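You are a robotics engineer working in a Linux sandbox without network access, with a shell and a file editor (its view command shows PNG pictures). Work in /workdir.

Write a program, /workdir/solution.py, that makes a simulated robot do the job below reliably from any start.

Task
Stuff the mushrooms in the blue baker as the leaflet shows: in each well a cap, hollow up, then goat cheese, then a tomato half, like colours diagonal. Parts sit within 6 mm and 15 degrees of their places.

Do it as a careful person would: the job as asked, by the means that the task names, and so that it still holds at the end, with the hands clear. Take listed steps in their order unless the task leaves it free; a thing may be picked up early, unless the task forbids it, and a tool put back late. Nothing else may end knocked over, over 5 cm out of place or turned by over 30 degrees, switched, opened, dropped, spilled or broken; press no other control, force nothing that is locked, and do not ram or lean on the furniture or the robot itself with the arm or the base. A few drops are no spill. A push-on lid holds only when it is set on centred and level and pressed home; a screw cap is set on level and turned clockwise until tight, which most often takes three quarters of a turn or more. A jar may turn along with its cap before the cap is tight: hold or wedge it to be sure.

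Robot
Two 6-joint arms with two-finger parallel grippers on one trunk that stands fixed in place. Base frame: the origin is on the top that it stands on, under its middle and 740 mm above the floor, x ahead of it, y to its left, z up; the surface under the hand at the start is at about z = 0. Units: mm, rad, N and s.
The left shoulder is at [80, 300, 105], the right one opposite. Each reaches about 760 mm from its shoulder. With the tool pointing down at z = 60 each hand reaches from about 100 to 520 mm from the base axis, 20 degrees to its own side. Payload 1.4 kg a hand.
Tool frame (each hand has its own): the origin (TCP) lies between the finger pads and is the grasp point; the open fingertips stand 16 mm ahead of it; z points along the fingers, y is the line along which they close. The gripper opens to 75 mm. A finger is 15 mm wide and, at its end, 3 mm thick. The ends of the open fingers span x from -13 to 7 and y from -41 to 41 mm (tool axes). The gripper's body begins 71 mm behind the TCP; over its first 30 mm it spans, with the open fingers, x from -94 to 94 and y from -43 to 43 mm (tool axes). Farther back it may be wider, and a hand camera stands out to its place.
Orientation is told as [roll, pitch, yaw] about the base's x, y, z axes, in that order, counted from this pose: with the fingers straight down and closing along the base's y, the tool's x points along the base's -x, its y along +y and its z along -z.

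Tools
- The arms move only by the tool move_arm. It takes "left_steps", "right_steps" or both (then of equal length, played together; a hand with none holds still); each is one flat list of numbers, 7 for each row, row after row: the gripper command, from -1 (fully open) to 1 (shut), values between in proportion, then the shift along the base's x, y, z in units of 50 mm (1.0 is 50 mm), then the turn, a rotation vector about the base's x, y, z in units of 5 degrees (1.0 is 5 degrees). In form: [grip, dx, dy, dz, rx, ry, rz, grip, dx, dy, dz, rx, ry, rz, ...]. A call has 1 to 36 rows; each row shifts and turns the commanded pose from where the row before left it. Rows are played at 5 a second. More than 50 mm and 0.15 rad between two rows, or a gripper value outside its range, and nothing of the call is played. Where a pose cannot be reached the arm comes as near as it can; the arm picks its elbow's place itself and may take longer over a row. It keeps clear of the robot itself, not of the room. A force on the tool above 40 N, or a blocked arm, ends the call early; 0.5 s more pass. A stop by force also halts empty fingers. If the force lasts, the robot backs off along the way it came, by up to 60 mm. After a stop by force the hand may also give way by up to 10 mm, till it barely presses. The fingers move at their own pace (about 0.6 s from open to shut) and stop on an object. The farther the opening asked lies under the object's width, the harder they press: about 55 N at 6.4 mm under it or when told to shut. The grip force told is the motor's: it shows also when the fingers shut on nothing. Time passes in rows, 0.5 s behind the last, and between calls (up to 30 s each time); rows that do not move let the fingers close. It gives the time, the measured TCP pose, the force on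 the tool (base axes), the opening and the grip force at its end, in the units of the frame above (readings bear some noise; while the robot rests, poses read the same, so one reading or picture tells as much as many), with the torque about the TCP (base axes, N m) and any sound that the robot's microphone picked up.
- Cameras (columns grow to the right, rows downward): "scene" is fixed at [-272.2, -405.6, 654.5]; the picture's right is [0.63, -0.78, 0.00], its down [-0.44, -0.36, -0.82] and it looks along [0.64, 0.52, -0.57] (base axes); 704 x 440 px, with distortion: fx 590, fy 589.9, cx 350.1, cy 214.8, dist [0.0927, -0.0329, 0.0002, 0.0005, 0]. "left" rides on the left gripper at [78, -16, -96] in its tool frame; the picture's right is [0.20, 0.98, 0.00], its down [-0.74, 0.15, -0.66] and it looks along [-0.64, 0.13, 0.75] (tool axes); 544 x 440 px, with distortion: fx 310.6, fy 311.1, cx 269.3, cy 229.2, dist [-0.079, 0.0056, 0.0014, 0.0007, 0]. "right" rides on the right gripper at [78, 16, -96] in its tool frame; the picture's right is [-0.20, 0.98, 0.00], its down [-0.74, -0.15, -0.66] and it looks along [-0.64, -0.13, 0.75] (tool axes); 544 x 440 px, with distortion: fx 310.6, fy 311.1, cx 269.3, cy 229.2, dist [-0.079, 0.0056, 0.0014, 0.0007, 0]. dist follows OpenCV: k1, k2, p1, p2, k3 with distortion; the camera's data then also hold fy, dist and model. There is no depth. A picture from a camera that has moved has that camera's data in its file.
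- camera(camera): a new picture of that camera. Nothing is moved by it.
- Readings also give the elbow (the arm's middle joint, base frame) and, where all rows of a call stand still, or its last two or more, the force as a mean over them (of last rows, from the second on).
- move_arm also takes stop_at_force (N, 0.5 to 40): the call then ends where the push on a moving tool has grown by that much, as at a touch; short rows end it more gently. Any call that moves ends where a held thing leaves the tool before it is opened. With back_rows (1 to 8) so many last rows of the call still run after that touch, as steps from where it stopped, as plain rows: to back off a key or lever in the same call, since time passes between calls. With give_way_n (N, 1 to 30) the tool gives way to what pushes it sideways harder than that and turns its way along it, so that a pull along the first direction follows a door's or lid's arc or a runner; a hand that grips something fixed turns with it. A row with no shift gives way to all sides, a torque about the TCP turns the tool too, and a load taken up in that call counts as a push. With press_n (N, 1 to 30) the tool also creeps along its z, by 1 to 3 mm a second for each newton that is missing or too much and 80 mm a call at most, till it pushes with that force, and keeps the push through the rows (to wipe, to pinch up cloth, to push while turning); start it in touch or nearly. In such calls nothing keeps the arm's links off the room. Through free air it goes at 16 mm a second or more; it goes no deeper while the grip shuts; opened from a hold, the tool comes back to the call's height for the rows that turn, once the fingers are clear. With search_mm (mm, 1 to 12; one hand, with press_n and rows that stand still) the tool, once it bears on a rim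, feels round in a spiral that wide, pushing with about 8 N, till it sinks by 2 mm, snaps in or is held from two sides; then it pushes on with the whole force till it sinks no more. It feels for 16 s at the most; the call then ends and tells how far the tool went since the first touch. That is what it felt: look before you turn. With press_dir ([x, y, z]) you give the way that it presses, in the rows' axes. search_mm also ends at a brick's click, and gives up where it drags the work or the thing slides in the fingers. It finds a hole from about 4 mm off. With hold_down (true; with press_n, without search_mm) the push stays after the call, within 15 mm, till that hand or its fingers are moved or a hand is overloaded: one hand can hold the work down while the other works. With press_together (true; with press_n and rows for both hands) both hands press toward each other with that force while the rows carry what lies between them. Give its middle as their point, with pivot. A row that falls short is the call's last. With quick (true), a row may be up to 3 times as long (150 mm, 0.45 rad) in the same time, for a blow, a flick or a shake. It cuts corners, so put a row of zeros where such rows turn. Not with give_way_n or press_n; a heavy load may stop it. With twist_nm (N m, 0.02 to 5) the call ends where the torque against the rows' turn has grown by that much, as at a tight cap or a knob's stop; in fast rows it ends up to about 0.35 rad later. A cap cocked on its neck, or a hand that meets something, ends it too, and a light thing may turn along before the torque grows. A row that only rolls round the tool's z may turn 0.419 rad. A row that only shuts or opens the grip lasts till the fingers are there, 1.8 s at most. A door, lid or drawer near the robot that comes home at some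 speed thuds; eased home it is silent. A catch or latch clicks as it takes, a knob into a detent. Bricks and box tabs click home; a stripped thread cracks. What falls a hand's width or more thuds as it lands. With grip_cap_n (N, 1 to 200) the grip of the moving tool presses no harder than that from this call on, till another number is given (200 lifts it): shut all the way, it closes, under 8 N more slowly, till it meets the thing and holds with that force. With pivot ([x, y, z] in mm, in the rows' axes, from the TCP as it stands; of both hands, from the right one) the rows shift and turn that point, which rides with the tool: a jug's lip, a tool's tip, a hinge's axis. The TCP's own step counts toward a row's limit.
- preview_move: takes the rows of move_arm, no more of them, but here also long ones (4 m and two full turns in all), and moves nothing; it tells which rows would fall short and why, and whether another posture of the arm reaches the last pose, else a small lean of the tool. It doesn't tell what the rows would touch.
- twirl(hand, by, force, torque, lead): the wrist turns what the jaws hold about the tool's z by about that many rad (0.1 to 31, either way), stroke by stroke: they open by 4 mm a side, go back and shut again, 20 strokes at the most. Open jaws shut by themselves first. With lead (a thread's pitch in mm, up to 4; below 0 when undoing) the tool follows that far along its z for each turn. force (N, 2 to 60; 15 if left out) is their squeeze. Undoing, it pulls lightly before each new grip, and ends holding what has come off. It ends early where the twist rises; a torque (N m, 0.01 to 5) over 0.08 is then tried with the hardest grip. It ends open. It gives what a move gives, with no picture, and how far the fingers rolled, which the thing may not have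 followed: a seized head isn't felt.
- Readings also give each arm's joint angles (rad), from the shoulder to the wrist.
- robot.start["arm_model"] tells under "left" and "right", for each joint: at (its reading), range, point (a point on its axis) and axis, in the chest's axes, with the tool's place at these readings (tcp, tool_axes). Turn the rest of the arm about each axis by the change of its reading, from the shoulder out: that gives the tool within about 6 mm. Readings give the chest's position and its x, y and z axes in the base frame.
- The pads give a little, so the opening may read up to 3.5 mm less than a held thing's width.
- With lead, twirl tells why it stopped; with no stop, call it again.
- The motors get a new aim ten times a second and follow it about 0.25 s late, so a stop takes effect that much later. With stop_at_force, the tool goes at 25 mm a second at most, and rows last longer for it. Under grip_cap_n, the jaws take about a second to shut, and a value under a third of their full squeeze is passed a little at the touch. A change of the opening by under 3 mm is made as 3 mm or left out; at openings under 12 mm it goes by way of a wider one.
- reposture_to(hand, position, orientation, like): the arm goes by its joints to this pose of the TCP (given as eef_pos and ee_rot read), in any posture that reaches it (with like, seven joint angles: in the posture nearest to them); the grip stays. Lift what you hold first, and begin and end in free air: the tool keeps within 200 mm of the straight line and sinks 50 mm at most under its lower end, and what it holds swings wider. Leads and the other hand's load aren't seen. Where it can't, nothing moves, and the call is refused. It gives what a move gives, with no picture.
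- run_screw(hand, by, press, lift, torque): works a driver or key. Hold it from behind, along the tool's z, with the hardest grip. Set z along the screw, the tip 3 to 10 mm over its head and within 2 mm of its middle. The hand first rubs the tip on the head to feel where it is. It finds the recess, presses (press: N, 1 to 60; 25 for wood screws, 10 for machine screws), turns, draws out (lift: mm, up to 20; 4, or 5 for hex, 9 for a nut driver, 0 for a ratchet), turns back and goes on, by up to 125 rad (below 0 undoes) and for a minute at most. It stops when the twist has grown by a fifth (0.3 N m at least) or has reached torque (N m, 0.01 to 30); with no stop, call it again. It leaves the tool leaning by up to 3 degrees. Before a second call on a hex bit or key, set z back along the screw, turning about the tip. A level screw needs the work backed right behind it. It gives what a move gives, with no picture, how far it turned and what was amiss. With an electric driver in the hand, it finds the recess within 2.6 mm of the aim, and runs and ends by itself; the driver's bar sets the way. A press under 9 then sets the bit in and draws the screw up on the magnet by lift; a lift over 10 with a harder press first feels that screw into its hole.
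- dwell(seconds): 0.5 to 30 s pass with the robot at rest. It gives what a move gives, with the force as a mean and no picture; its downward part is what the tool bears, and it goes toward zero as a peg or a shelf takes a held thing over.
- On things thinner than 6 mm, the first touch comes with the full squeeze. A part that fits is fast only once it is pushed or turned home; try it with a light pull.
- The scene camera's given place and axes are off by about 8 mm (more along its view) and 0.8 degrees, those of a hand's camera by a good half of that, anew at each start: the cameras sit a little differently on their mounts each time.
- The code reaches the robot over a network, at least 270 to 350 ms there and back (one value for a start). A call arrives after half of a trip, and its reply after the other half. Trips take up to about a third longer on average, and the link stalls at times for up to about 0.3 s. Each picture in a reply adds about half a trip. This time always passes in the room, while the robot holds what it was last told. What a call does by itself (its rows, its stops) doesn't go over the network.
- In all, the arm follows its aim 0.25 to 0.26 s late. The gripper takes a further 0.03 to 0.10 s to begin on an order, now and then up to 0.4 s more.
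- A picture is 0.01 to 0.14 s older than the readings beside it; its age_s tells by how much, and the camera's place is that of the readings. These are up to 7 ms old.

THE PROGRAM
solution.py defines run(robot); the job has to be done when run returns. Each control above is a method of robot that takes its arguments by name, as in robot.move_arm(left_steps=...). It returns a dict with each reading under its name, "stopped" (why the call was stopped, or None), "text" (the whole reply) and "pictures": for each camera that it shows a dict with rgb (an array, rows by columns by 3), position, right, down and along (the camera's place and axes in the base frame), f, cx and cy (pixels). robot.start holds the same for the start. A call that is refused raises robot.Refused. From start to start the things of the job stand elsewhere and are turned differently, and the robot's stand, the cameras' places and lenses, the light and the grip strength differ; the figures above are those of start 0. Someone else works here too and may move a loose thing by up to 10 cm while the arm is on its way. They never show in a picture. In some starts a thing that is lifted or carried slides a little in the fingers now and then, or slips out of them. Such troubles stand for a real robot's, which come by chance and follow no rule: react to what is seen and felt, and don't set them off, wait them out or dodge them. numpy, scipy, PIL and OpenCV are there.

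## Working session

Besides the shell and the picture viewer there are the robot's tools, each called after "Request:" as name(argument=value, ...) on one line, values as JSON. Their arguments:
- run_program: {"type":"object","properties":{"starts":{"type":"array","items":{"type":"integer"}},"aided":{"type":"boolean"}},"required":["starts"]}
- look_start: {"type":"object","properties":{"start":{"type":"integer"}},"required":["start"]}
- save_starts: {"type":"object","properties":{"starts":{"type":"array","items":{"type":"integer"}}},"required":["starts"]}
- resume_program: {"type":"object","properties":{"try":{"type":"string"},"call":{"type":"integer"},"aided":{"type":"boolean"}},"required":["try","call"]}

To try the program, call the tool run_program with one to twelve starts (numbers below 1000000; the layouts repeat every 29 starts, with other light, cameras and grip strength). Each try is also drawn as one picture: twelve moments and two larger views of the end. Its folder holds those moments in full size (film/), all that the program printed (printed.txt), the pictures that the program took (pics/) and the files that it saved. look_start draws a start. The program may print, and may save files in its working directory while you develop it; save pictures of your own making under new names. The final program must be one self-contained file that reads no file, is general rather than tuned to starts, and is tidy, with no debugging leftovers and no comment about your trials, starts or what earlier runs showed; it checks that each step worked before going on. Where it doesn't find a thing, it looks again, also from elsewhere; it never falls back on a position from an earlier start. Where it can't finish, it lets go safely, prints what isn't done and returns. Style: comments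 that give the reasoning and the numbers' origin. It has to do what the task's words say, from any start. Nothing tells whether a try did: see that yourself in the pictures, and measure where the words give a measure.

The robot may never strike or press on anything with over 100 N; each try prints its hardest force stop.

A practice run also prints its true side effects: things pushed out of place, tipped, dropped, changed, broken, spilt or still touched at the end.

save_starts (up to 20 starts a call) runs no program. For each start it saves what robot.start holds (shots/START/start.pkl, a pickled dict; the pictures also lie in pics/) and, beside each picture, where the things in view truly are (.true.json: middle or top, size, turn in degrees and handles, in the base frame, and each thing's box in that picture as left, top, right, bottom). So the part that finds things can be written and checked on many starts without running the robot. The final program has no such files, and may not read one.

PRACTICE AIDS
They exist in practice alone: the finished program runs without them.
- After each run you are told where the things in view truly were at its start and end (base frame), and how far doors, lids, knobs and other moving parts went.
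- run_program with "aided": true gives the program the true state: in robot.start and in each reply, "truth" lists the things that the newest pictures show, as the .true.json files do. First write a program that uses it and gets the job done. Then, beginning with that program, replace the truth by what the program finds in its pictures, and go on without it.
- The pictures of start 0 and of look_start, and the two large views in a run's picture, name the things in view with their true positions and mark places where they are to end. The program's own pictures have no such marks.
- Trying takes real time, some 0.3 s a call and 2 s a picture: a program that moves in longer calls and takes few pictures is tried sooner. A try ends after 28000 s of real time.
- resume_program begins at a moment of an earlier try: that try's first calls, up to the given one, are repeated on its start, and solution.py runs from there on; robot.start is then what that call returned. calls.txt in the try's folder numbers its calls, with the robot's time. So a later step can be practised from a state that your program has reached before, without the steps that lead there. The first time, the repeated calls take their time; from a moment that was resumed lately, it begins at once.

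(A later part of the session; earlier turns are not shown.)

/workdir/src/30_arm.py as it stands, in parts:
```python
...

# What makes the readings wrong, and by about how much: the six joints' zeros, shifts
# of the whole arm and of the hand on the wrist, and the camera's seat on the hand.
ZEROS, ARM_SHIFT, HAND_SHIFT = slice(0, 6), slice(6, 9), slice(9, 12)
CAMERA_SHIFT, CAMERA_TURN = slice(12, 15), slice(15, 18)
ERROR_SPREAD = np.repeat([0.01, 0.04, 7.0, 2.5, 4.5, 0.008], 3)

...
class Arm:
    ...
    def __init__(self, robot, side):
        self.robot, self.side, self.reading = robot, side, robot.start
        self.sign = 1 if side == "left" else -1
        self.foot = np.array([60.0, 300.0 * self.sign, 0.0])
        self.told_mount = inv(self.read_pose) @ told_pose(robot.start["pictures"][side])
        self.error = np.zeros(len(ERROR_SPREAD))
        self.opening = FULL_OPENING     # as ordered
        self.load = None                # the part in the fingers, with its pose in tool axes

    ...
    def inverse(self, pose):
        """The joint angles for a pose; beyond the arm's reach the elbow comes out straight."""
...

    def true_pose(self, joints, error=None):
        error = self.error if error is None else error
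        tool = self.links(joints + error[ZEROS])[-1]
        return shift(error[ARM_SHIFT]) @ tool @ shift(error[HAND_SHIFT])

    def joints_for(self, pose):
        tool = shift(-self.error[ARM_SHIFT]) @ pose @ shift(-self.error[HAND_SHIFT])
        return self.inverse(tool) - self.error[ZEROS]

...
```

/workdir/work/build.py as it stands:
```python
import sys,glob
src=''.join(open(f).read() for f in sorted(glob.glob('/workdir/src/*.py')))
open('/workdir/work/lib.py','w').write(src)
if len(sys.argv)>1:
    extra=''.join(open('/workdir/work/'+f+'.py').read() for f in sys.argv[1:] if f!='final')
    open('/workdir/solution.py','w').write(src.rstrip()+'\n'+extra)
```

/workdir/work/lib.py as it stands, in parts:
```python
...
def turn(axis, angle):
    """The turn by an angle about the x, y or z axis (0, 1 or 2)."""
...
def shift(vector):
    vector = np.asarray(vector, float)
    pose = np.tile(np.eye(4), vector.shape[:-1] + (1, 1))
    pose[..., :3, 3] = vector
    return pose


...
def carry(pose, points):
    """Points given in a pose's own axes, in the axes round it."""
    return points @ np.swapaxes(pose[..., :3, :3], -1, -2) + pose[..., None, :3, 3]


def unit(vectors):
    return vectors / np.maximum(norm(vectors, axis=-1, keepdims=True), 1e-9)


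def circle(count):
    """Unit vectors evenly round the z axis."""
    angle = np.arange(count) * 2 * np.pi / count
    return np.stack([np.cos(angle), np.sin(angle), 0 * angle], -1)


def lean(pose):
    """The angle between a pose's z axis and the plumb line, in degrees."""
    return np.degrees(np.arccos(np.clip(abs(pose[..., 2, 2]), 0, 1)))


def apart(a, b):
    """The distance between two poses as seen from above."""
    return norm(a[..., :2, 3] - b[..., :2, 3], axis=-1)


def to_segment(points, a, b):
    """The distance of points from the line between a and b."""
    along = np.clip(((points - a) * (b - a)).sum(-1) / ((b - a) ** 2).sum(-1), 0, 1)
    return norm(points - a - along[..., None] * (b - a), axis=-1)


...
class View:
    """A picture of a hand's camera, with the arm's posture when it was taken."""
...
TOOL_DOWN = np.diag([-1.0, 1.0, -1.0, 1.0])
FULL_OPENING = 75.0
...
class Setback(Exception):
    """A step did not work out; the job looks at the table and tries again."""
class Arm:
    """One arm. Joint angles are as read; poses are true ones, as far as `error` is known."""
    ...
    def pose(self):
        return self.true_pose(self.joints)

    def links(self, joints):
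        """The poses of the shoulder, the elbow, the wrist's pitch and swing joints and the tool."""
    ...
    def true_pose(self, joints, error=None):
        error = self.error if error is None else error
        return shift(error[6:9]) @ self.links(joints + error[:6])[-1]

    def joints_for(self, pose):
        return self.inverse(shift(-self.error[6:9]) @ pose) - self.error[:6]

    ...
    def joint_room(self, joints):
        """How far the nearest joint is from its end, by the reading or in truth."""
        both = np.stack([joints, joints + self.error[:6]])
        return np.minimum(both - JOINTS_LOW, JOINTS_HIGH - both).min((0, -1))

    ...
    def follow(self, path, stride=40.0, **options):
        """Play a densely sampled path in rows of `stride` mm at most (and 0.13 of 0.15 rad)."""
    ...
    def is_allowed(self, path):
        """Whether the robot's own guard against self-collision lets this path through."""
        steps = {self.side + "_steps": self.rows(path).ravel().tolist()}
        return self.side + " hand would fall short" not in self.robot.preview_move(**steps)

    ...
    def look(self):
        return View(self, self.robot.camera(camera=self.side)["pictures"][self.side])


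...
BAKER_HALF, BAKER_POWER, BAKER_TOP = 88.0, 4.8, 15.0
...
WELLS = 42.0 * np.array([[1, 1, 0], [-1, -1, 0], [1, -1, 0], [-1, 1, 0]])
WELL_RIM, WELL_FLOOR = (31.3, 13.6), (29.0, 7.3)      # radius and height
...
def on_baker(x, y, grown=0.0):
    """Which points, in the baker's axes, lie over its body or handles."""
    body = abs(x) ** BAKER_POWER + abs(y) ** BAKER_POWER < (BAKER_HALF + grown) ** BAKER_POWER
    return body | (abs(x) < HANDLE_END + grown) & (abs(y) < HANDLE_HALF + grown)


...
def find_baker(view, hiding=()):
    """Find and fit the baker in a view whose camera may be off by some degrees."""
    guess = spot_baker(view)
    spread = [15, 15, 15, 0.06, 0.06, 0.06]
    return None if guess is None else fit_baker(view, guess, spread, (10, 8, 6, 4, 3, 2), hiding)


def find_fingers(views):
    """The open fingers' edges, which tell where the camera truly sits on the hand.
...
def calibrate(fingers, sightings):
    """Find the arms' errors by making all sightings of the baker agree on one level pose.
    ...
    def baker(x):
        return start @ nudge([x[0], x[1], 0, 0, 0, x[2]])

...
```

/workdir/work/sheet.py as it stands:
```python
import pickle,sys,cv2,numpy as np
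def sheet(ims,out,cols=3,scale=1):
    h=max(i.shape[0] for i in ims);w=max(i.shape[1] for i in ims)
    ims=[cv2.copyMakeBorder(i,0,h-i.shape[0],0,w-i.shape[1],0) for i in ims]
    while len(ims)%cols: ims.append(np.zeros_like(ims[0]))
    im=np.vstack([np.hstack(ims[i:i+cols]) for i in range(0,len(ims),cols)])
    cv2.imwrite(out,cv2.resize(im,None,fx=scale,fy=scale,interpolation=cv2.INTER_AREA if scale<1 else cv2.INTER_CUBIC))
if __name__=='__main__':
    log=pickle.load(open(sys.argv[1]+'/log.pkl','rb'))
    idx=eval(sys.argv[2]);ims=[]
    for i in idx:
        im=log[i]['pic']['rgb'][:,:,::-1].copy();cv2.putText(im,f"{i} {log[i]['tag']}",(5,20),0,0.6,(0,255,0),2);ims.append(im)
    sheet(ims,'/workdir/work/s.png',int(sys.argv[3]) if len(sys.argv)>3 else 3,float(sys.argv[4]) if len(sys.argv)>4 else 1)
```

```bash
cd /workdir/src && cat > 50_parts.py <<'EOF'
# ---------------------------------------------------------------- the parts

class Shape:
    """A round part. Heights count from the middle of its underside."""

    def __init__(self, profile, grip, pad, seat):
        self.profile = np.array(profile, float)     # radius and height, from the bottom up
        self.radius, self.height = self.profile.max(0)
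        self.grip = grip        # the height at which the pads take it
        self.pad = pad          # the tool's z of the pad point that is put there
        self.seat = seat        # the height at which the next layer rests on it
        self.opening = min(FULL_OPENING, 2 * self.radius + 18)
        self.hull = np.vstack([circle(16) * r + [0, 0, z] for r, z in self.profile])


CAP = Shape([(16, 0), (25, 5), (29.5, 14), (28, 21), (25, 24)], grip=16, pad=12, seat=13)
CHEESE = Shape([(17, 0), (17, 20)], grip=16, pad=12, seat=20)
TOMATO = Shape([(13, 0), (13.3, 5), (12, 12), (8, 18.5), (2, 21)], grip=8, pad=13, seat=21)
SHAPES = {"cap": CAP, "cheese": CHEESE, "red": TOMATO, "yellow": TOMATO}


class Part:
    def __init__(self, kind, pose):
        self.kind, self.shape, self.pose = kind, SHAPES[kind], pose

    @property
    def hull(self):
        return carry(self.pose, self.shape.hull)

    @property
    def middle(self):
        return carry(self.pose, np.array([[0, 0, self.shape.height / 2]]))[0]


EOF
cat > 60_room.py <<'EOF'
# ---------------------------------------------------------------- room to move

STEP = 2.5
MAP_X, MAP_Y = np.arange(-200, 800, STEP), np.arange(-650, 750, STEP)
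GRID_X, GRID_Y = np.meshgrid(MAP_X, MAP_Y, indexing="ij")
MARGINS = (2.5, 5.0, 10.0, 15.0, 20.0)
MARGIN_COST = np.array([np.inf, 6.0, 2.5, 1.0, 0.4, 0.0])     # by the number of margins kept
CRUISE = 45.0       # over a cap that lies askew on a board, should one be put in the way
LEAFLET_SLOPE, LEAFLET_TOP = 1.73, 265.0     # it leans back by 30 degrees


def cells(points):
    """The map's cells under points."""
    index = ((points[..., :2] - [MAP_X[0], MAP_Y[0]]) / STEP).round().astype(int)
    return tuple(np.moveaxis(np.clip(index, 0, np.array(GRID_X.shape) - 1), -1, 0))


def disc(radius):
    return cv2.getStructuringElement(cv2.MORPH_ELLIPSE, (2 * round(radius) + 1,) * 2)


def hand_points(opening):
    """Points along the edges of the fingers, the gripper's body and the camera, in tool axes."""
    edges = []
    for side in (-1, 1):
        tip_front, tip_back, kink, front, inner, back, outer = (np.array([
            [8, 2.5, 16], [-4, 2.5, 15], [9, 6.5, -14], [10, 28, -82], [10, 0, -75],
            [-94, 0, -72], [-94, 28, -75]]) + [0, opening / 2, 0]) * [1, side, 1]
        edges += [(tip_front, tip_back), (tip_front, kink), (kink, front), (kink, inner),
                  (tip_back, back), (tip_back, outer), (front, outer), (outer, outer * [1, 0, 1])]
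    points = [np.linspace(a, b, 2 + int(norm(b - a) / 16)) for a, b in edges]
    camera = [[x, y, z] for x in (64, 92) for y in (-28, 0, 28) for z in (-110, -84)]
    return np.vstack(points + [camera, circle(8) * 35 + [-44, 0, -130]])


# The housings of the wrist's swing and pitch motors, in the axes of the swing joint.
WRIST_POINTS = np.vstack([circle(6)[:, ::-1] * 35 + [95, 0, 0], circle(8) * 45 + [0, 0, 60]])
# The camera pole as capsules (ends and radius), as preview_move keeps clear of it.
POLE = [([0, 0, 0], [0, 0, 35], 56), ([0, 0, 35], [0, 0, 75], 45), ([0, 0, 100], [-200, 0, 446], 28)]


class Space:
    """What one arm has to keep clear of: a height map, the pole, itself and the other arm."""

    def __init__(self, arm, other, heights):
        self.arm = arm
        self.maps = [cv2.dilate(heights, disc(margin / STEP)) for margin in MARGINS]
        chain = [other.foot] + [link[:3, 3] for link in other.links(other.joints)]
        self.capsules = ([(np.array(a), np.array(b), radius) for a, b, radius in POLE]
                         + list(zip(chain, chain[1:], (55, 50, 50, 50, 100)))
                         + [(arm.foot, arm.foot + [0, 0, 80], 55)])

    def measure(self, poses, opening, floor, load=None):
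        """For each tool pose: the margins kept to things, mm to the robot and rad to joint ends."""
        joints = self.arm.joints_for(poses)
        slack = self.arm.joint_room(joints)
        kept, to_robot, ok = np.zeros(len(poses), int), np.zeros(len(poses)), slack > 0
        shoulder, elbow, _, wrist, _ = self.arm.links(joints[ok])
        hand = hand_points(opening)
        # The fingertips may come close to what is under them; the rest keeps up to 12 mm.
        headroom = np.clip((15 - hand[:, 2]) / 6, 0, 12)
        if load is not None:
            hand, headroom = np.vstack([hand, load.hull]), np.r_[headroom, np.full(len(load.hull), 6)]
        points = np.concatenate([carry(poses[ok], hand), carry(wrist, WRIST_POINTS)], 1)
        height = points[..., 2] - np.r_[headroom, np.full(len(WRIST_POINTS), 12)]
        under = cells(points)
        kept[ok] = sum((height > level[under]).all(1) for level in self.maps) * (height > floor).all(1)
        upper_arm = (shoulder[:, None, :3, 3], elbow[:, None, :3, 3], 42)
        to_robot[ok] = np.min([to_segment(points, a, b).min(1) - radius
                               for a, b, radius in self.capsules + [upper_arm]], 0)
        return kept, to_robot, slack

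    def cost(self, poses, opening, floor, load=None):
        """How awkward each tool pose is: 0 with room all round, infinite where it won't do."""
        kept, to_robot, slack = self.measure(poses, opening, floor, load)
        cost = MARGIN_COST[kept] + 6 * np.exp(-to_robot / 8) + 4 * np.exp(-np.maximum(slack, 0) / 0.08)
        return np.where((slack > 0.03) & (to_robot > 0), cost, np.inf)

    def route(self, goal):
        """Joint angles along the lowest safe way to a pose, or None.

        A low way is preferred, since a part that slips from low down stays upright.
        """
        arm, t = self.arm, np.linspace(0, 1, 30)[:, None]
        start, end = arm.joints, arm.joints_for(goal)
        drawn_in = [np.r_[q[0], 0.1, 1.75, 1.2, 0, q[5]] for q in (start, end)]
        ways = [([start, end], arch) for arch in (0, 25, 50, 90)]
        ways += [([start, *via, end], 0) for via in (drawn_in[:1], drawn_in[1:], drawn_in)]
        best = (np.inf, None)
        for detour, (stops, arch) in enumerate(ways):
            poses = []
            for a, b in zip(stops, stops[1:]):
                leg = arm.true_pose(a + t * (b - a))
                level = leg[0, 2, 3] + t * (leg[-1, 2, 3] - leg[0, 2, 3])
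                leg[:, 2, 3] = np.maximum(leg[:, 2, 3], (level + arch * np.sqrt(4 * t * (1 - t)))[:, 0])
                poses.append(leg)
            poses = np.concatenate(poses)
            kept, to_robot, slack = self.measure(poses, arm.gap, 0, arm.load)
            # Where it begins or ends in a tight spot, the way only must not be tighter.
            if (slack.min() < min(0.01, slack[0] - 0.01) or kept[2:].min() < min(1, kept[0])
                    or to_robot.min() < min(0, to_robot[0] - 1)):
                continue
            cost = (0.5 * detour + np.minimum(MARGIN_COST[kept], 20).max()
                    + 6 * np.exp(-to_robot.min() / 8) + np.minimum(MARGIN_COST[kept], 20).mean())
            if cost < best[0]:
                path = arm.joints_for(poses)
                if to_robot.min() > 25 or arm.is_allowed(path[2::3]):
                    best = (cost, path)
            if best[0] < 0.5 * (detour + 1):
                break
        return best[1]


class Table:
    """What is known of the table: furniture, the baker, what is in its wells and the loose parts."""

    def __init__(self):
        # Until it has been looked at, the hands keep over everything and stay between
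        # x = 480 and y = 500, where they stood at the start.
        self.furniture = np.float32(np.maximum(np.clip((GRID_X - 480) * LEAFLET_SLOPE, 65, LEAFLET_TOP),
                                               np.where(GRID_Y > 500, 1000, 0)))
        self.baker = None
        self.filled = [0] * len(WELLS)      # layers in each well
        self.loose = []

    def place_of(self, well, layer):
        """The part that the leaflet shows there."""
        kinds = ["cap", "cheese", "red" if WELLS[well, 0] * WELLS[well, 1] > 0 else "yellow"]
        height = WELL_FLOOR[1] + sum(SHAPES[kind].seat for kind in kinds[:layer])
        return Part(kinds[layer], self.baker @ shift(WELLS[well] + [0, 0, height]))

    @property
    def placed(self):
        return [self.place_of(well, layer) for well, layers in enumerate(self.filled)
                for layer in range(layers)]

    def heights(self, without=None):
        """The height of whatever stands on each cell of the map."""
        heights = np.zeros_like(self.furniture)
        if self.baker is not None:
            local = carry(inv(self.baker), np.stack([GRID_X, GRID_Y, 0 * GRID_X], -1))
            heights[on_baker(local[..., 0], local[..., 1])] = BAKER_TOP
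        for part in sorted(self.loose + self.placed, key=lambda part: part.hull[:, 2].max()):
            if part is not without:
                outline = cv2.convexHull(np.stack(cells(part.hull)[::-1], -1).astype(np.int32))
                cv2.fillConvexPoly(heights, outline, part.hull[:, 2].max())
        return np.maximum(heights, self.furniture)


EOF
cat > 70_job.py <<'EOF'
# ---------------------------------------------------------------- the job

def survey_posture(swivel, near, side):
    """A posture with the camera about 380 mm up, looking steeply down to one side of the arm."""
    return np.array([np.radians(swivel), *((-0.3, 2.0, 1.45) if near else (0.2, 1.46, 1.39)),
                     -0.5 * side, 1.15 * side])


# Together these views cover all of the table that the hands reach.
SURVEY = {"left": [survey_posture(*each) for each in (
              (0, False, -1), (5, True, -1), (-10, True, -1), (-35, True, -1),
              (-50, False, 1), (-30, False, 1), (-15, False, 1), (10, True, 1))],
          "right": [survey_posture(*each) for each in (
              (-5, True, -1), (10, False, -1), (50, False, -1), (40, False, 1), (15, False, 1))]}
# Drawn in and turned outward, an arm is out of the other's way.
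PARKED = {"left": np.array([0.3, -0.15, 1.85, 1.35, 0, 0]),
          "right": np.array([-0.3, -0.15, 1.85, 1.35, 0, 0])}
YAWS = turn(2, np.radians(np.arange(0, 360, 15)))
ATTITUDES = np.array([yaw @ turn(1, pitch) @ turn(0, roll) @ TOOL_DOWN for yaw in YAWS
                      for pitch in np.radians([-30, -15, 0, 15, 30]) for roll in np.radians([-25, 0, 25])])


class Job:
    def __init__(self, robot):
        self.arms = [Arm(robot, "left"), Arm(robot, "right")]
        self.table = Table()

    # ---- getting about

    def other(self, arm):
        return self.arms[arm is self.arms[0]]

    def space(self, arm, without=None):
        return Space(arm, self.other(arm), self.table.heights(without))

    def travel(self, arm, goal, stride=45.0):
        path = self.space(arm).route(goal)
        if path is None:
            raise Setback("no free way")
        if not arm.follow(path, stride):
            raise Setback(arm.reading["stopped"])

    def park(self, arm):
        if abs(arm.joints - PARKED[arm.side]).max() > 0.1:
            self.travel(arm, arm.true_pose(PARKED[arm.side]))

    def look_at(self, arm, target, distances, penalty):
        """Take the camera to where it has a point in plain sight, from steeply above if it can.

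        `penalty` rates camera poses and joint angles for the purpose at hand.
        """
        mount, space = arm.mount(), self.space(arm)
        aim = unit(mount[:3, :3] @ [0, -0.33, 1])       # the picture's free part, over the fingertips
        poses = np.concatenate([shift(target) @ ATTITUDES @ shift(-mount[:3, 3] - aim * distance)
                                for distance in distances])
        joints = arm.joints_for(poses)
        slant = np.degrees(np.arccos(-(poses[:, :3, :3] @ aim)[:, 2]))
        cost = (space.cost(poses, arm.gap, CRUISE + 15, arm.load) + (slant / 30) ** 2
                + 0.3 * abs(joints - arm.joints).max(1) + penalty(poses @ mount, joints))
        for best in np.argsort(cost)[:6]:
            path = space.route(poses[best]) if np.isfinite(cost[best]) else None
            if path is not None:
                if not arm.follow(path, 45.0):
                    raise Setback(arm.reading["stopped"])
                return arm.look()
        return None

    # ---- getting to know the table

    def sweep(self, arm):
        """The survey views of one arm."""
        self.park(self.other(arm))
        views = []
        for joints in SURVEY[arm.side]:
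            self.travel(arm, arm.true_pose(joints))
            views.append(arm.look())
        return views

    def sightings(self, arm, views, count):
        """The baker in these views and in `count` more, taken with the wrist held otherwise."""
        found = [each for each in map(find_baker, views) if each is not None]
        if found and self.table.baker is None:
            self.table.baker = max(found, key=lambda each: len(each[1].points))[0]
        if self.table.baker is None:
            return []
        seen = [edges.view.joints for _, edges in found]

        def sameness(_, joints):
            return sum(3 * np.exp(-(((joints - old) / [0.5, 0.5, 0.5, 0.5, 0.5, 1.2]) ** 2).sum(1))
                       for old in seen)

        for _ in range(count):
            view = self.look_at(arm, self.table.baker[:3, 3], (210, 260, 330, 420), sameness)
            if view is not None:
                seen.append(view.joints)
                found += filter(None, [find_baker(view)])
        return found

    def get_bearings(self):
        views, fingers, sightings = [], [], []
        for arm in self.arms:
            own = self.sweep(arm)
            fingers.append(find_fingers(own))
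            sightings += self.sightings(arm, own, 4)
            views += own
        self.table.baker, misfits = calibrate(fingers, sightings)
        return views, misfits


EOF
cat > ../work/devlog.py <<'EOF'


# ======== development logging
import pickle as _pk, time as _time, traceback as _tb
np.set_printoptions(suppress=True, linewidth=200, precision=1)
LOG = dict(views=[], calls=[], notes=[]); TAG = ['']
def note(*a): LOG['notes'].append(' '.join(str(v) for v in a))
class _Robot:
    def __init__(s, r): s.r = r; s.start = r.start; s.Refused = r.Refused; s.n = 0; s.truth = r.start.get('truth')
    def __getattr__(s, name):
        def call(**k):
            out = getattr(s.r, name)(**k); s.n += 1
            if out.get('truth'): s.truth = out['truth']
            LOG['calls'].append((s.n, name, k, {a: b for a, b in out.items() if a not in ('pictures', 'truth', 'text', 'chest axes', 'chest position')}))
            if out.get('stopped'): note('STOPPED', s.n, name, out['stopped'])
            if 'short' in out.get('text', '') and name == 'move_arm': note('SHORT', s.n, out['text'][out['text'].find('short') - 40:][:200])
            return out
        return call
def _look(self):
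    r = self.robot.camera(camera=self.side); p = r['pictures'][self.side]; v = View(self, p); v.truth = r.get('truth'); v.index = len(LOG['views'])
    LOG['views'].append(dict(tag=TAG[0], n=self.robot.n, side=self.side, pic={**p, 'rgb': cv2.imencode('.png', p['rgb'])[1]}, truth=v.truth, gap=self.gap, error=self.error.copy(), load=None if self.load is None else (self.load.kind, self.load.pose.copy())))
    return v
Arm.look = _look
def logged(body):
    def run(robot):
        LOG['start'] = {k: v for k, v in robot.start.items() if k != 'pictures'}
        LOG['start']['pictures'] = {k: {**p, 'rgb': None} for k, p in robot.start['pictures'].items()}
        t = _time.process_time()
        try: body(_Robot(robot))
        except Exception: print(_tb.format_exc()[-1200:])
        print('cpu', round(_time.process_time() - t), 'views', len(LOG['views']))
        _pk.dump(LOG, open('log.pkl', 'wb')); open('notes.txt', 'w').write('\n'.join(LOG['notes']))
    return run
def kind_of(t):
    n = t['name']
    return 'cap' if n == 'mushroom cap' else 'cheese' if 'cheese' in n else n.split()[0] if 'tomato' in n else None
EOF
cat > ../work/g1.py <<'EOF'
def gather(robot):
    job = Job(robot); TAG[0] = 'survey'
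    views, m = job.get_bearings(); LOG['error'] = {a.side: a.error for a in job.arms}; LOG['baker'] = job.table.baker
    print('cal', np.round(m, 2).tolist(), job.table.baker[:2, 3])
    parts = {}
    for v in LOG['views']:
        for t in v['truth']:
            if kind_of(t): parts[kind_of(t), round(t['centre'][0] / 8), round(t['centre'][1] / 8)] = t
            if 'baker' in t['name']: b = t
    G = job.table.baker @ inv(shift([*b['centre'][:2], 0]) @ turn(2, np.arctan2(job.table.baker[1, 0], job.table.baker[0, 0])))
    job.table.loose = [Part(k[0], G @ shift(np.array(t['centre']) - [0, 0, SHAPES[k[0]].height / 2])) for k, t in parts.items()]
    job.table.furniture[job.table.furniture == 65] = 0
    if not DETAIL: return
    for p in sorted(job.table.loose, key=lambda p: p.pose[1, 3]):
        arm = job.arms[int(p.pose[1, 3] < -40)]; job.park(job.other(arm)); s = p.shape
        holds = np.array([y @ shift([0, 0, s.grip]) @ turn(1, a) @ TOOL_DOWN @ shift([-2, 0, -s.pad]) for y in YAWS for a in np.radians([-30, -15, 0, 15, 30])])
        T = shift([0, 0, 45]) @ p.pose @ holds
        c = job.space(arm).cost(T, 75, 30) + (lean(T) / 20) ** 2 + .3 * abs(arm.joints_for(T) - arm.joints).max(1); T = T[c.argmin()]
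        TAG[0] = 'far'
        job.look_at(arm, p.middle, (190, 240), lambda cam, q: 4 * np.exp(-(apart(cam, T @ arm.mount()) / 60) ** 2) + .5 * abs(q - arm.joints_for(T)).max(1))
        if np.isfinite(c.min()):
            try: job.travel(arm, T); TAG[0] = 'hover'; arm.look()
            except Setback as e: print(e, p.middle)
DETAIL = True
run = logged(gather)
EOF
cat > ../work/fake.py <<'EOF'
"""kinematic dry run on a logged or saved start"""
import sys,pickle,json,time;sys.path.insert(0,'/workdir/work')
import numpy as np
from scipy.spatial.transform import Rotation as Rot
class F:
    class Refused(Exception): pass
    def __init__(s,i):
        s.start=pickle.load(open(f'/workdir/shots/{i}/start.pkl','rb'));s.start['truth']=json.load(open(f'/workdir/shots/{i}/pics/000_scene.true.json'))['things'];s.r=dict(s.start);s.rows=0
    def move_arm(s,**k):
        r=dict(s.r)
        for side in('left','right'):
            if side+'_steps' in k:
                p=np.array(r[side+'_eef_pos']);R=Rot.from_euler('xyz',r[side+'_ee_rot'])
                for row in np.reshape(k[side+'_steps'],(-1,7)):
                    assert np.linalg.norm(row[1:4])<=1 and np.linalg.norm(row[4:])*np.radians(5)<.15 and abs(row[0])<=1,row
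                    p=p+row[1:4]*50;R=Rot.from_rotvec(row[4:]*np.radians(5))*R;s.rows+=1
                r[side+'_eef_pos']=p;r[side+'_ee_rot']=R.as_euler('xyz');r[side+'_finger_gap']=37.5*(1-row[0])
        s.r=r;return r
    def preview_move(s,**k): return {'text':''}
    def camera(s,camera): return s.start
EOF
cd /workdir && python3 work/build.py devlog g1 && cat > work/t17.py <<'EOF'
from fake import *
from lib import *
np.set_printoptions(suppress=True,linewidth=200,precision=2)
r=F(0);job=Job(r)
for a in job.arms:
    print(a.true_pose(PARKED[a.side])[:3,3]);t=time.time();job.sweep(a);print(time.time()-t,r.rows)
    for k in range(2):
        t=time.time();job.look_at(a,np.array([330,280,0]),(210,260,330,420),lambda c,q:0);print(a.joints,a.pose[:3,3],time.time()-t)
EOF
python3 work/t17.py
```

```text
[260.05 361.88 150.66]
0.11828088760375977 56
[ 0.34 -0.03  2.05  1.15 -0.26  1.49] [324.02 302.61  94.11] 0.0493931770324707
[ 0.34 -0.03  2.05  1.15 -0.26  1.49] [324.02 302.61  94.11] 0.049707651138305664
[ 260.05 -361.88  150.66]
0.08283877372741699 119
[ 1.25  0.72  0.73  1.22 -0.21  1.74] [303.08 187.54 190.05] 0.023981571197509766
[ 1.25  0.72  0.73  1.22 -0.21  1.74] [303.08 187.54 190.05] 0.021826505661010742
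```

Request:
run_program(starts=[0,14], aided=true)

```text
start 0: the program ran to its end; ended at 160 s after 94 calls; force stops 0; side effects: none; picture: runs/009_start0/film.png
truly, at the start (base frame, mm): blue mushroom baker middle [356.0, 181.0, 8.0], turned -87.0 degrees; mushroom cap middle [364.0, 439.0, 24.0], turned 50.0 degrees; goat cheese round middle [532.0, -106.0, 10.0], turned -98.0 degrees; red tomato half middle [448.0, -17.0, 18.0], turned -127.0 degrees; mushroom cap middle [261.0, 85.0, 14.0], turned -138.0 degrees; goat cheese round middle [107.0, 53.0, 10.0], turned -102.0 degrees; yellow tomato half middle [340.0, -43.0, 18.0], turned 143.0 degrees; mushroom cap middle [207.0, 387.0, 24.0], turned 135.0 degrees; goat cheese round middle [327.0, -147.0, 10.0], turned 169.0 degrees; yellow tomato half middle [196.0, -104.0, 11.0], turned 0.0 degrees; mushroom cap middle [398.0, 65.0, 16.0], turned 149.0 degrees; goat cheese round middle [121.0, 181.0, 10.0], turned 51.0 degrees; red tomato half middle [241.0, -133.0, 11.0], turned 82.0 degrees; yellow probe lead middle [377.0, -289.0, 2.0]; red-tied lamb shank middle [393.0, -387.0, 32.0], turned 0.0 degrees; red probe lead middle [377.0, -209.0, 2.0]
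truly, at the end (base frame, mm): blue mushroom baker middle [356.0, 181.0, 8.0], turned -87.0 degrees; mushroom cap middle [364.0, 439.0, 24.0], turned 50.0 degrees; goat cheese round middle [532.0, -106.0, 10.0], turned -98.0 degrees; red tomato half middle [448.0, -17.0, 18.0], turned -127.0 degrees; mushroom cap middle [261.0, 85.0, 14.0], turned -138.0 degrees; goat cheese round middle [107.0, 53.0, 10.0], turned -102.0 degrees; yellow tomato half middle [340.0, -43.0, 18.0], turned 143.0 degrees; mushroom cap middle [207.0, 387.0, 24.0], turned 135.0 degrees; goat cheese round middle [327.0, -147.0, 10.0], turned 169.0 degrees; yellow tomato half middle [196.0, -104.0, 11.0], turned 0.0 degrees; mushroom cap middle [398.0, 65.0, 16.0], turned 149.0 degrees; goat cheese round middle [121.0, 181.0, 10.0], turned 51.0 degrees; red tomato half middle [241.0, -133.0, 11.0], turned 82.0 degrees; small maple board middle [257.0, 421.0, 6.0], turned -82.0 degrees; yellow probe middle [247.0, -310.0, 6.0], turned 90.0 degrees; red-tied lamb shank middle [393.0, -387.0, 32.0], turned 0.0 degrees
cal [0.65, 0.4, 0.46, 0.34, 0.44, 0.73, 0.75, 0.54, 0.8, 0.69, 1.3, 0.84, 0.31] [344.3 183. ]
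cpu 6 views 44

start 14: the program ran to its end; ended at 140 s after 85 calls; force stops 0; side effects: none; picture: runs/009_start14/film.png
truly, at the start (base frame, mm): blue mushroom baker middle [278.0, 218.0, 8.0], turned -88.0 degrees; mushroom cap middle [303.0, 584.0, 18.0], turned -10.0 degrees; goat cheese round middle [468.0, 103.0, 17.0], turned -159.0 degrees; red tomato half middle [364.0, 60.0, 18.0], turned -144.0 degrees; mushroom cap middle [443.0, 578.0, 18.0], turned 9.0 degrees; goat cheese round middle [283.0, -34.0, 17.0], turned -166.0 degrees; yellow tomato half middle [298.0, 65.0, 18.0], turned -63.0 degrees; goat cheese round middle [430.0, 304.0, 10.0], turned -92.0 degrees; yellow tomato half middle [373.0, -96.0, 11.0], turned -22.0 degrees; mushroom cap middle [354.0, 386.0, 18.0], turned -14.0 degrees; red tomato half middle [112.0, -57.0, 11.0], turned 146.0 degrees; red-tied lamb shank middle [393.0, -337.0, 32.0], turned 0.0 degrees; yellow probe lead middle [377.0, -239.0, 2.0]; yellow-tied lamb shank middle [393.0, -405.0, 32.0], turned 0.0 degrees; red probe lead middle [377.0, -159.0, 2.0]; yellow probe middle [247.0, -260.0, 6.0], turned 90.0 degrees
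truly, at the end (base frame, mm): blue mushroom baker middle [278.0, 218.0, 8.0], turned -88.0 degrees; mushroom cap middle [303.0, 584.0, 18.0], turned -10.0 degrees; goat cheese round middle [468.0, 103.0, 17.0], turned -159.0 degrees; red tomato half middle [364.0, 60.0, 18.0], turned -144.0 degrees; mushroom cap middle [443.0, 578.0, 18.0], turned 9.0 degrees; goat cheese round middle [283.0, -34.0, 17.0], turned -166.0 degrees; yellow tomato half middle [298.0, 65.0, 18.0], turned -63.0 degrees; mushroom cap middle [208.0, 503.0, 19.0], turned 175.0 degrees; goat cheese round middle [430.0, 304.0, 10.0], turned -92.0 degrees; mushroom cap middle [354.0, 386.0, 18.0], turned -14.0 degrees; red tomato half middle [112.0, -57.0, 11.0], turned 146.0 degrees; oven thermometer middle [232.0, -440.0, 16.0], turned -90.0 degrees; red-tied lamb shank middle [393.0, -337.0, 32.0], turned 0.0 degrees; yellow-tied lamb shank middle [393.0, -405.0, 32.0], turned 0.0 degrees; yellow probe middle [247.0, -260.0, 6.0], turned 90.0 degrees; small maple board middle [337.0, 487.0, 6.0], turned -77.0 degrees
cal [0.3, 0.8, 0.71, 0.38, 1.1, 0.5, 1.0, 0.57, 0.7, 0.75, 0.54, 0.42, 0.5] [278.1 221.7]
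cpu 6 views 40
```

```bash
cd /workdir; cat runs/009*/notes.txt | head -20
```

```text
(no output)
```

```bash
cd /workdir && cat > work/data.py <<'EOF'
import sys,pickle,glob,time;sys.path.insert(0,'/workdir/work')
from lib import *
from sheet import sheet
np.set_printoptions(suppress=True,linewidth=220,precision=1)
def kind_of(t):
    n=t['name'];return 'cap' if n=='mushroom cap' else 'cheese' if 'cheese' in n else n.split()[0] if 'tomato' in n else None
class Rb: pass
def load(d):
    L=pickle.load(open(d+'/log.pkl','rb'));r=Rb();r.start=L['start'];A={s:Arm(r,s) for s in('left','right')};V=[]
    for i,e in enumerate(L['views']):
        a=A[e['side']];a.reading={a.side+'_finger_gap':e['gap']};v=View(a,{**e['pic'],'rgb':cv2.imdecode(e['pic']['rgb'],1)});v.tag=e['tag'];v.truth=e['truth'];v.index=i;v.n=e['n'];v.load=e['load'];V.append(v)
    for a in A.values():
        a.reading=r.start;a.error=[e['error'] for e in L['views'] if e['side']==a.side][-1] if 'error' not in L else L['error'][a.side]
    return L,A,V
def label(im,t,y=18):
    im=np.ascontiguousarray(im);cv2.putText(im,t,(4,y),0,.5,(0,0,0),3);cv2.putText(im,t,(4,y),0,.5,(0,255,0),1);return im
if __name__=='__main__':
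    L,A,V=load(sys.argv[1]);sheet([label(V[i].rgb[:,:,::-1],f'{i} {V[i].tag}') for i in eval(sys.argv[2])],'/workdir/work/s.png',int(sys.argv[3]),float(sys.argv[4]))
EOF
python3 work/data.py runs/009_start14 "range(21)" 5 0.7; python3 - <<'EOF'
import sys;sys.path.insert(0,'work')
from data import *
for d in glob.glob('runs/009*'):
    L,A,V=load(d)
    for a in A.values(): print(np.degrees(a.error[:6]),a.error[6:15],np.degrees(a.error[15:]))
    print(L['baker'][:2,3],np.degrees(np.arctan2(L['baker'][1,0],L['baker'][0,0])))
EOF
```

```text
[ 0.1 -0.5  1.1  2.6 -0.7  2.1] [ 4.6  2.6 -2.  -1.6  0.6 -2.6  3.4 -1.  -3. ] [0.3 0.2 0.2]
[ 0.2  0.2 -0.3  1.4  0.7  0.6] [-4.3 -3.  -7.7  0.4  0.2 -3.3  1.9 -3.8 -2.2] [-0.2  0.3 -0.1]
[344.3 183. ] 2.8572869437416464
[-0.4 -0.4  0.4 -1.1  1.2  2.1] [-0.5  2.6 -4.   0.4 -0.9 -5.5 -0.   2.7 10.7] [-0.4 -0.2 -0.1]
[ 0.4  0.3  0.3 -1.8  0.9 -1. ] [ 0.3 -2.6 -2.7  0.8  0.5 -2.1  6.4 -1.  -6.9] [-0.5  0.2 -0. ]
[278.1 221.7] 1.9411957554992938
```

View /workdir/work/s.png

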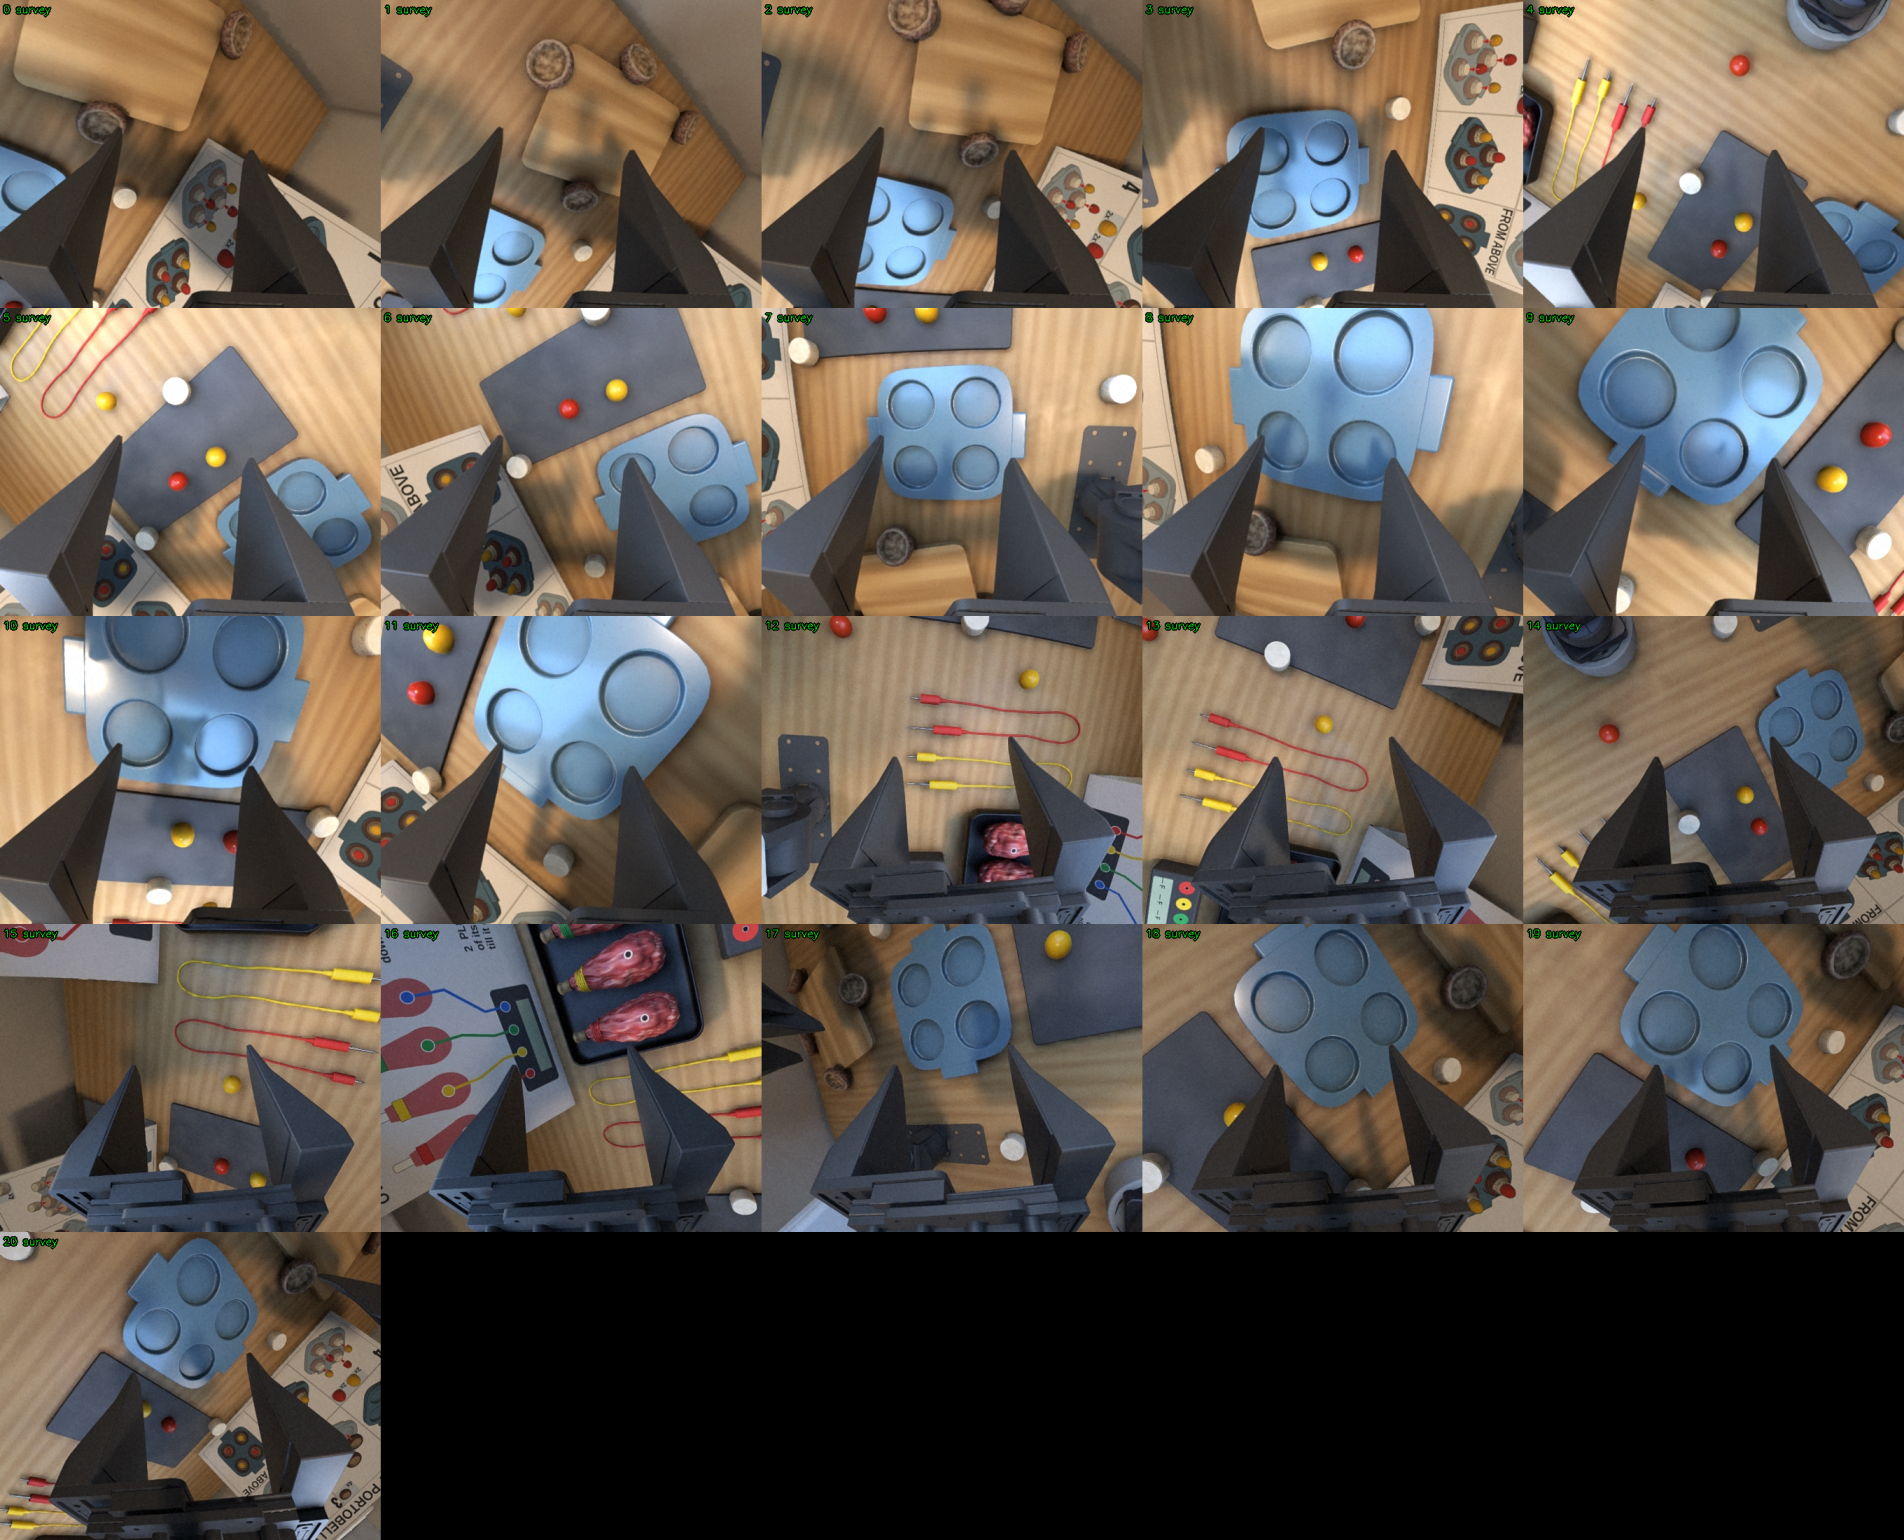

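```bash
cd /workdir && python3 - <<'EOF'
import sys;sys.path.insert(0,'work')
from data import *
def show(A,b,t):
    G=shift([*t['centre'][:2],0])@turn(2,np.radians(t['yaw']+90))@inv(b)
    for a in A.values():
        o=[]
        for P in (a.read_pose,shift([300,200*a.sign,30])@TOOL_DOWN,shift([330,0,30])@turn(2,-.7*a.sign)@TOOL_DOWN):
            o.append((G@a.true_pose(a.inverse(P))-P)[:3,3])
        print(a.side,*o,np.degrees(a.error[:6]))
for d in glob.glob('runs/009*'):
    L,A,V=load(d);show(A,L['baker'],[t for t in L['start']['truth'] if 'baker' in t['name']][0])
for st in (1,2,19):
    r=Rb();r.start=pickle.load(open(f'shots/{st}/start.pkl','rb'));A={s:Arm(r,s) for s in('left','right')}
    log=pickle.load(open(f'runs/006_start{st}/log.pkl','rb'));V=[]
    for e in log:
        a=A[e['side']];a.reading=e['read'];V.append(View(a,e['pic']));a.reading=r.start
    F=[find_fingers([v for v in V if v.arm is a and v.gap>70][:6]) for a in A.values()]
    b,m=calibrate(F,[s for s in map(find_baker,V) if s]);show(A,b,[t for t in log[0]['truth'] if 'baker' in t['name']][0]);print([a.error[9:12] for a in A.values()])
EOF
```

```text
left [ 2.7 -1.7  2. ] [1.9 3.3 1.4] [5.9 8.9 2.3] [ 0.1 -0.5  1.1  2.6 -0.7  2.1]
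right [ 3.8 -2.  -3.1] [ 2.9 -4.1 -3. ] [ 2.1 -6.6 -3.5] [ 0.2  0.2 -0.3  1.4  0.7  0.6]
left [ 2.  -2.6  1.3] [ 2.  -3.1  0.7] [ 0.2 -4.8  1.8] [-0.4 -0.4  0.4 -1.1  1.2  2.1]
right [ 6.2 -0.1 -4.9] [ 3.3  0.7 -3.9] [-1.1  1.8 -5. ] [ 0.4  0.3  0.3 -1.8  0.9 -1. ]
left [0.3 0.3 1.8] [1.3 3.9 0.6] [3.5 5.7 2.1] [-0.1 -0.5  0.4  1.8  1.5 -0.9]
right [-4.7 -1.3  1.7] [-2.5 -3.4  0.6] [ 0.8 -7.1  1.7] [ 0.1 -0.3 -0.   2.2 -0.9 -1.4]
[array([-0.3, -1.3, -3. ]), array([ 0.6,  0.9, -3.9])]
left [ 0.5  0.3 -0.2] [-0.2 -0.8 -0.1] [ 0.2 -2.9 -0. ] [-0.1 -0.1  0.5 -1.4  0.3 -2.9]
right [-0.6 -0.7  1.1] [-0.4 -0.6  1.6] [0.9 0.6 0.5] [ 0.1  0.6 -0.4  0.1 -0.9  4.6]
[array([ 0.2, -1.2, -3.1]), array([ 0.6,  1.1, -4.8])]
left [-0.6 -0.2 -0.7] [-1.2 -2.3 -0.4] [-1.8 -3.4 -0.3] [ 0.3 -0.2  0.5 -1.6 -0.8  0.4]
right [-3.4 -4.3 -2. ] [-3.4 -7.1 -1.8] [ -0.6 -12.2  -2.6] [-0.7  0.3 -0.   2.5  0.9 -1.2]
[array([-0.6, -1.3, -2.4]), array([-0.2, -0.5, -1.3])]
```

```bash
cd /workdir/src && python3 - <<'EOF'
s=open('30_arm.py').read()
s=s.replace('''# What makes the readings wrong, and by about how much: the six joints' zeros, shifts
# of the whole arm and of the hand on the wrist, and the camera's seat on the hand.''','''# What makes the readings wrong, and by about how much: the six joints' zeros, the
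# TCP's place at rest, the hand's seat on the wrist and the camera's seat on the hand.''')
s=s.replace("np.repeat([0.01, 0.04, 7.0, 2.5, 4.5, 0.008], 3)","np.repeat([0.01, 0.04, 3.0, 2.5, 4.5, 0.008], 3)")
s=s.replace('''        self.error = np.zeros(len(ERROR_SPREAD))
''','''        self.rest = self.joints
        self.error = np.zeros(len(ERROR_SPREAD))
''')
s=s.replace('''    def true_pose(self, joints, error=None):''','''    def arm_shift(self, error):
        """The readings are nearly right at rest, whatever the zeros; this shift makes them so."""
        read, true = self.links(np.array([self.rest, self.rest + error[ZEROS]]))[-1]
        return error[ARM_SHIFT] + (read - true @ shift(error[HAND_SHIFT]))[:3, 3]

    def true_pose(self, joints, error=None):''')
s=s.replace("return shift(error[ARM_SHIFT]) @ tool","return shift(self.arm_shift(error)) @ tool")
s=s.replace("shift(-self.error[ARM_SHIFT]) @ pose","shift(-self.arm_shift(self.error)) @ pose")
open('30_arm.py','w').write(s)
EOF
cd /workdir; rm -rf runs/009*/log.pkl; python3 work/build.py devlog g1 && python3 work/t17.py | head -3
```

```text
[260.05 361.88 150.66]
0.13309192657470703 56
[ 0.34 -0.03  2.05  1.15 -0.26  1.49] [324.02 302.61  94.11] 0.05381894111633301
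```

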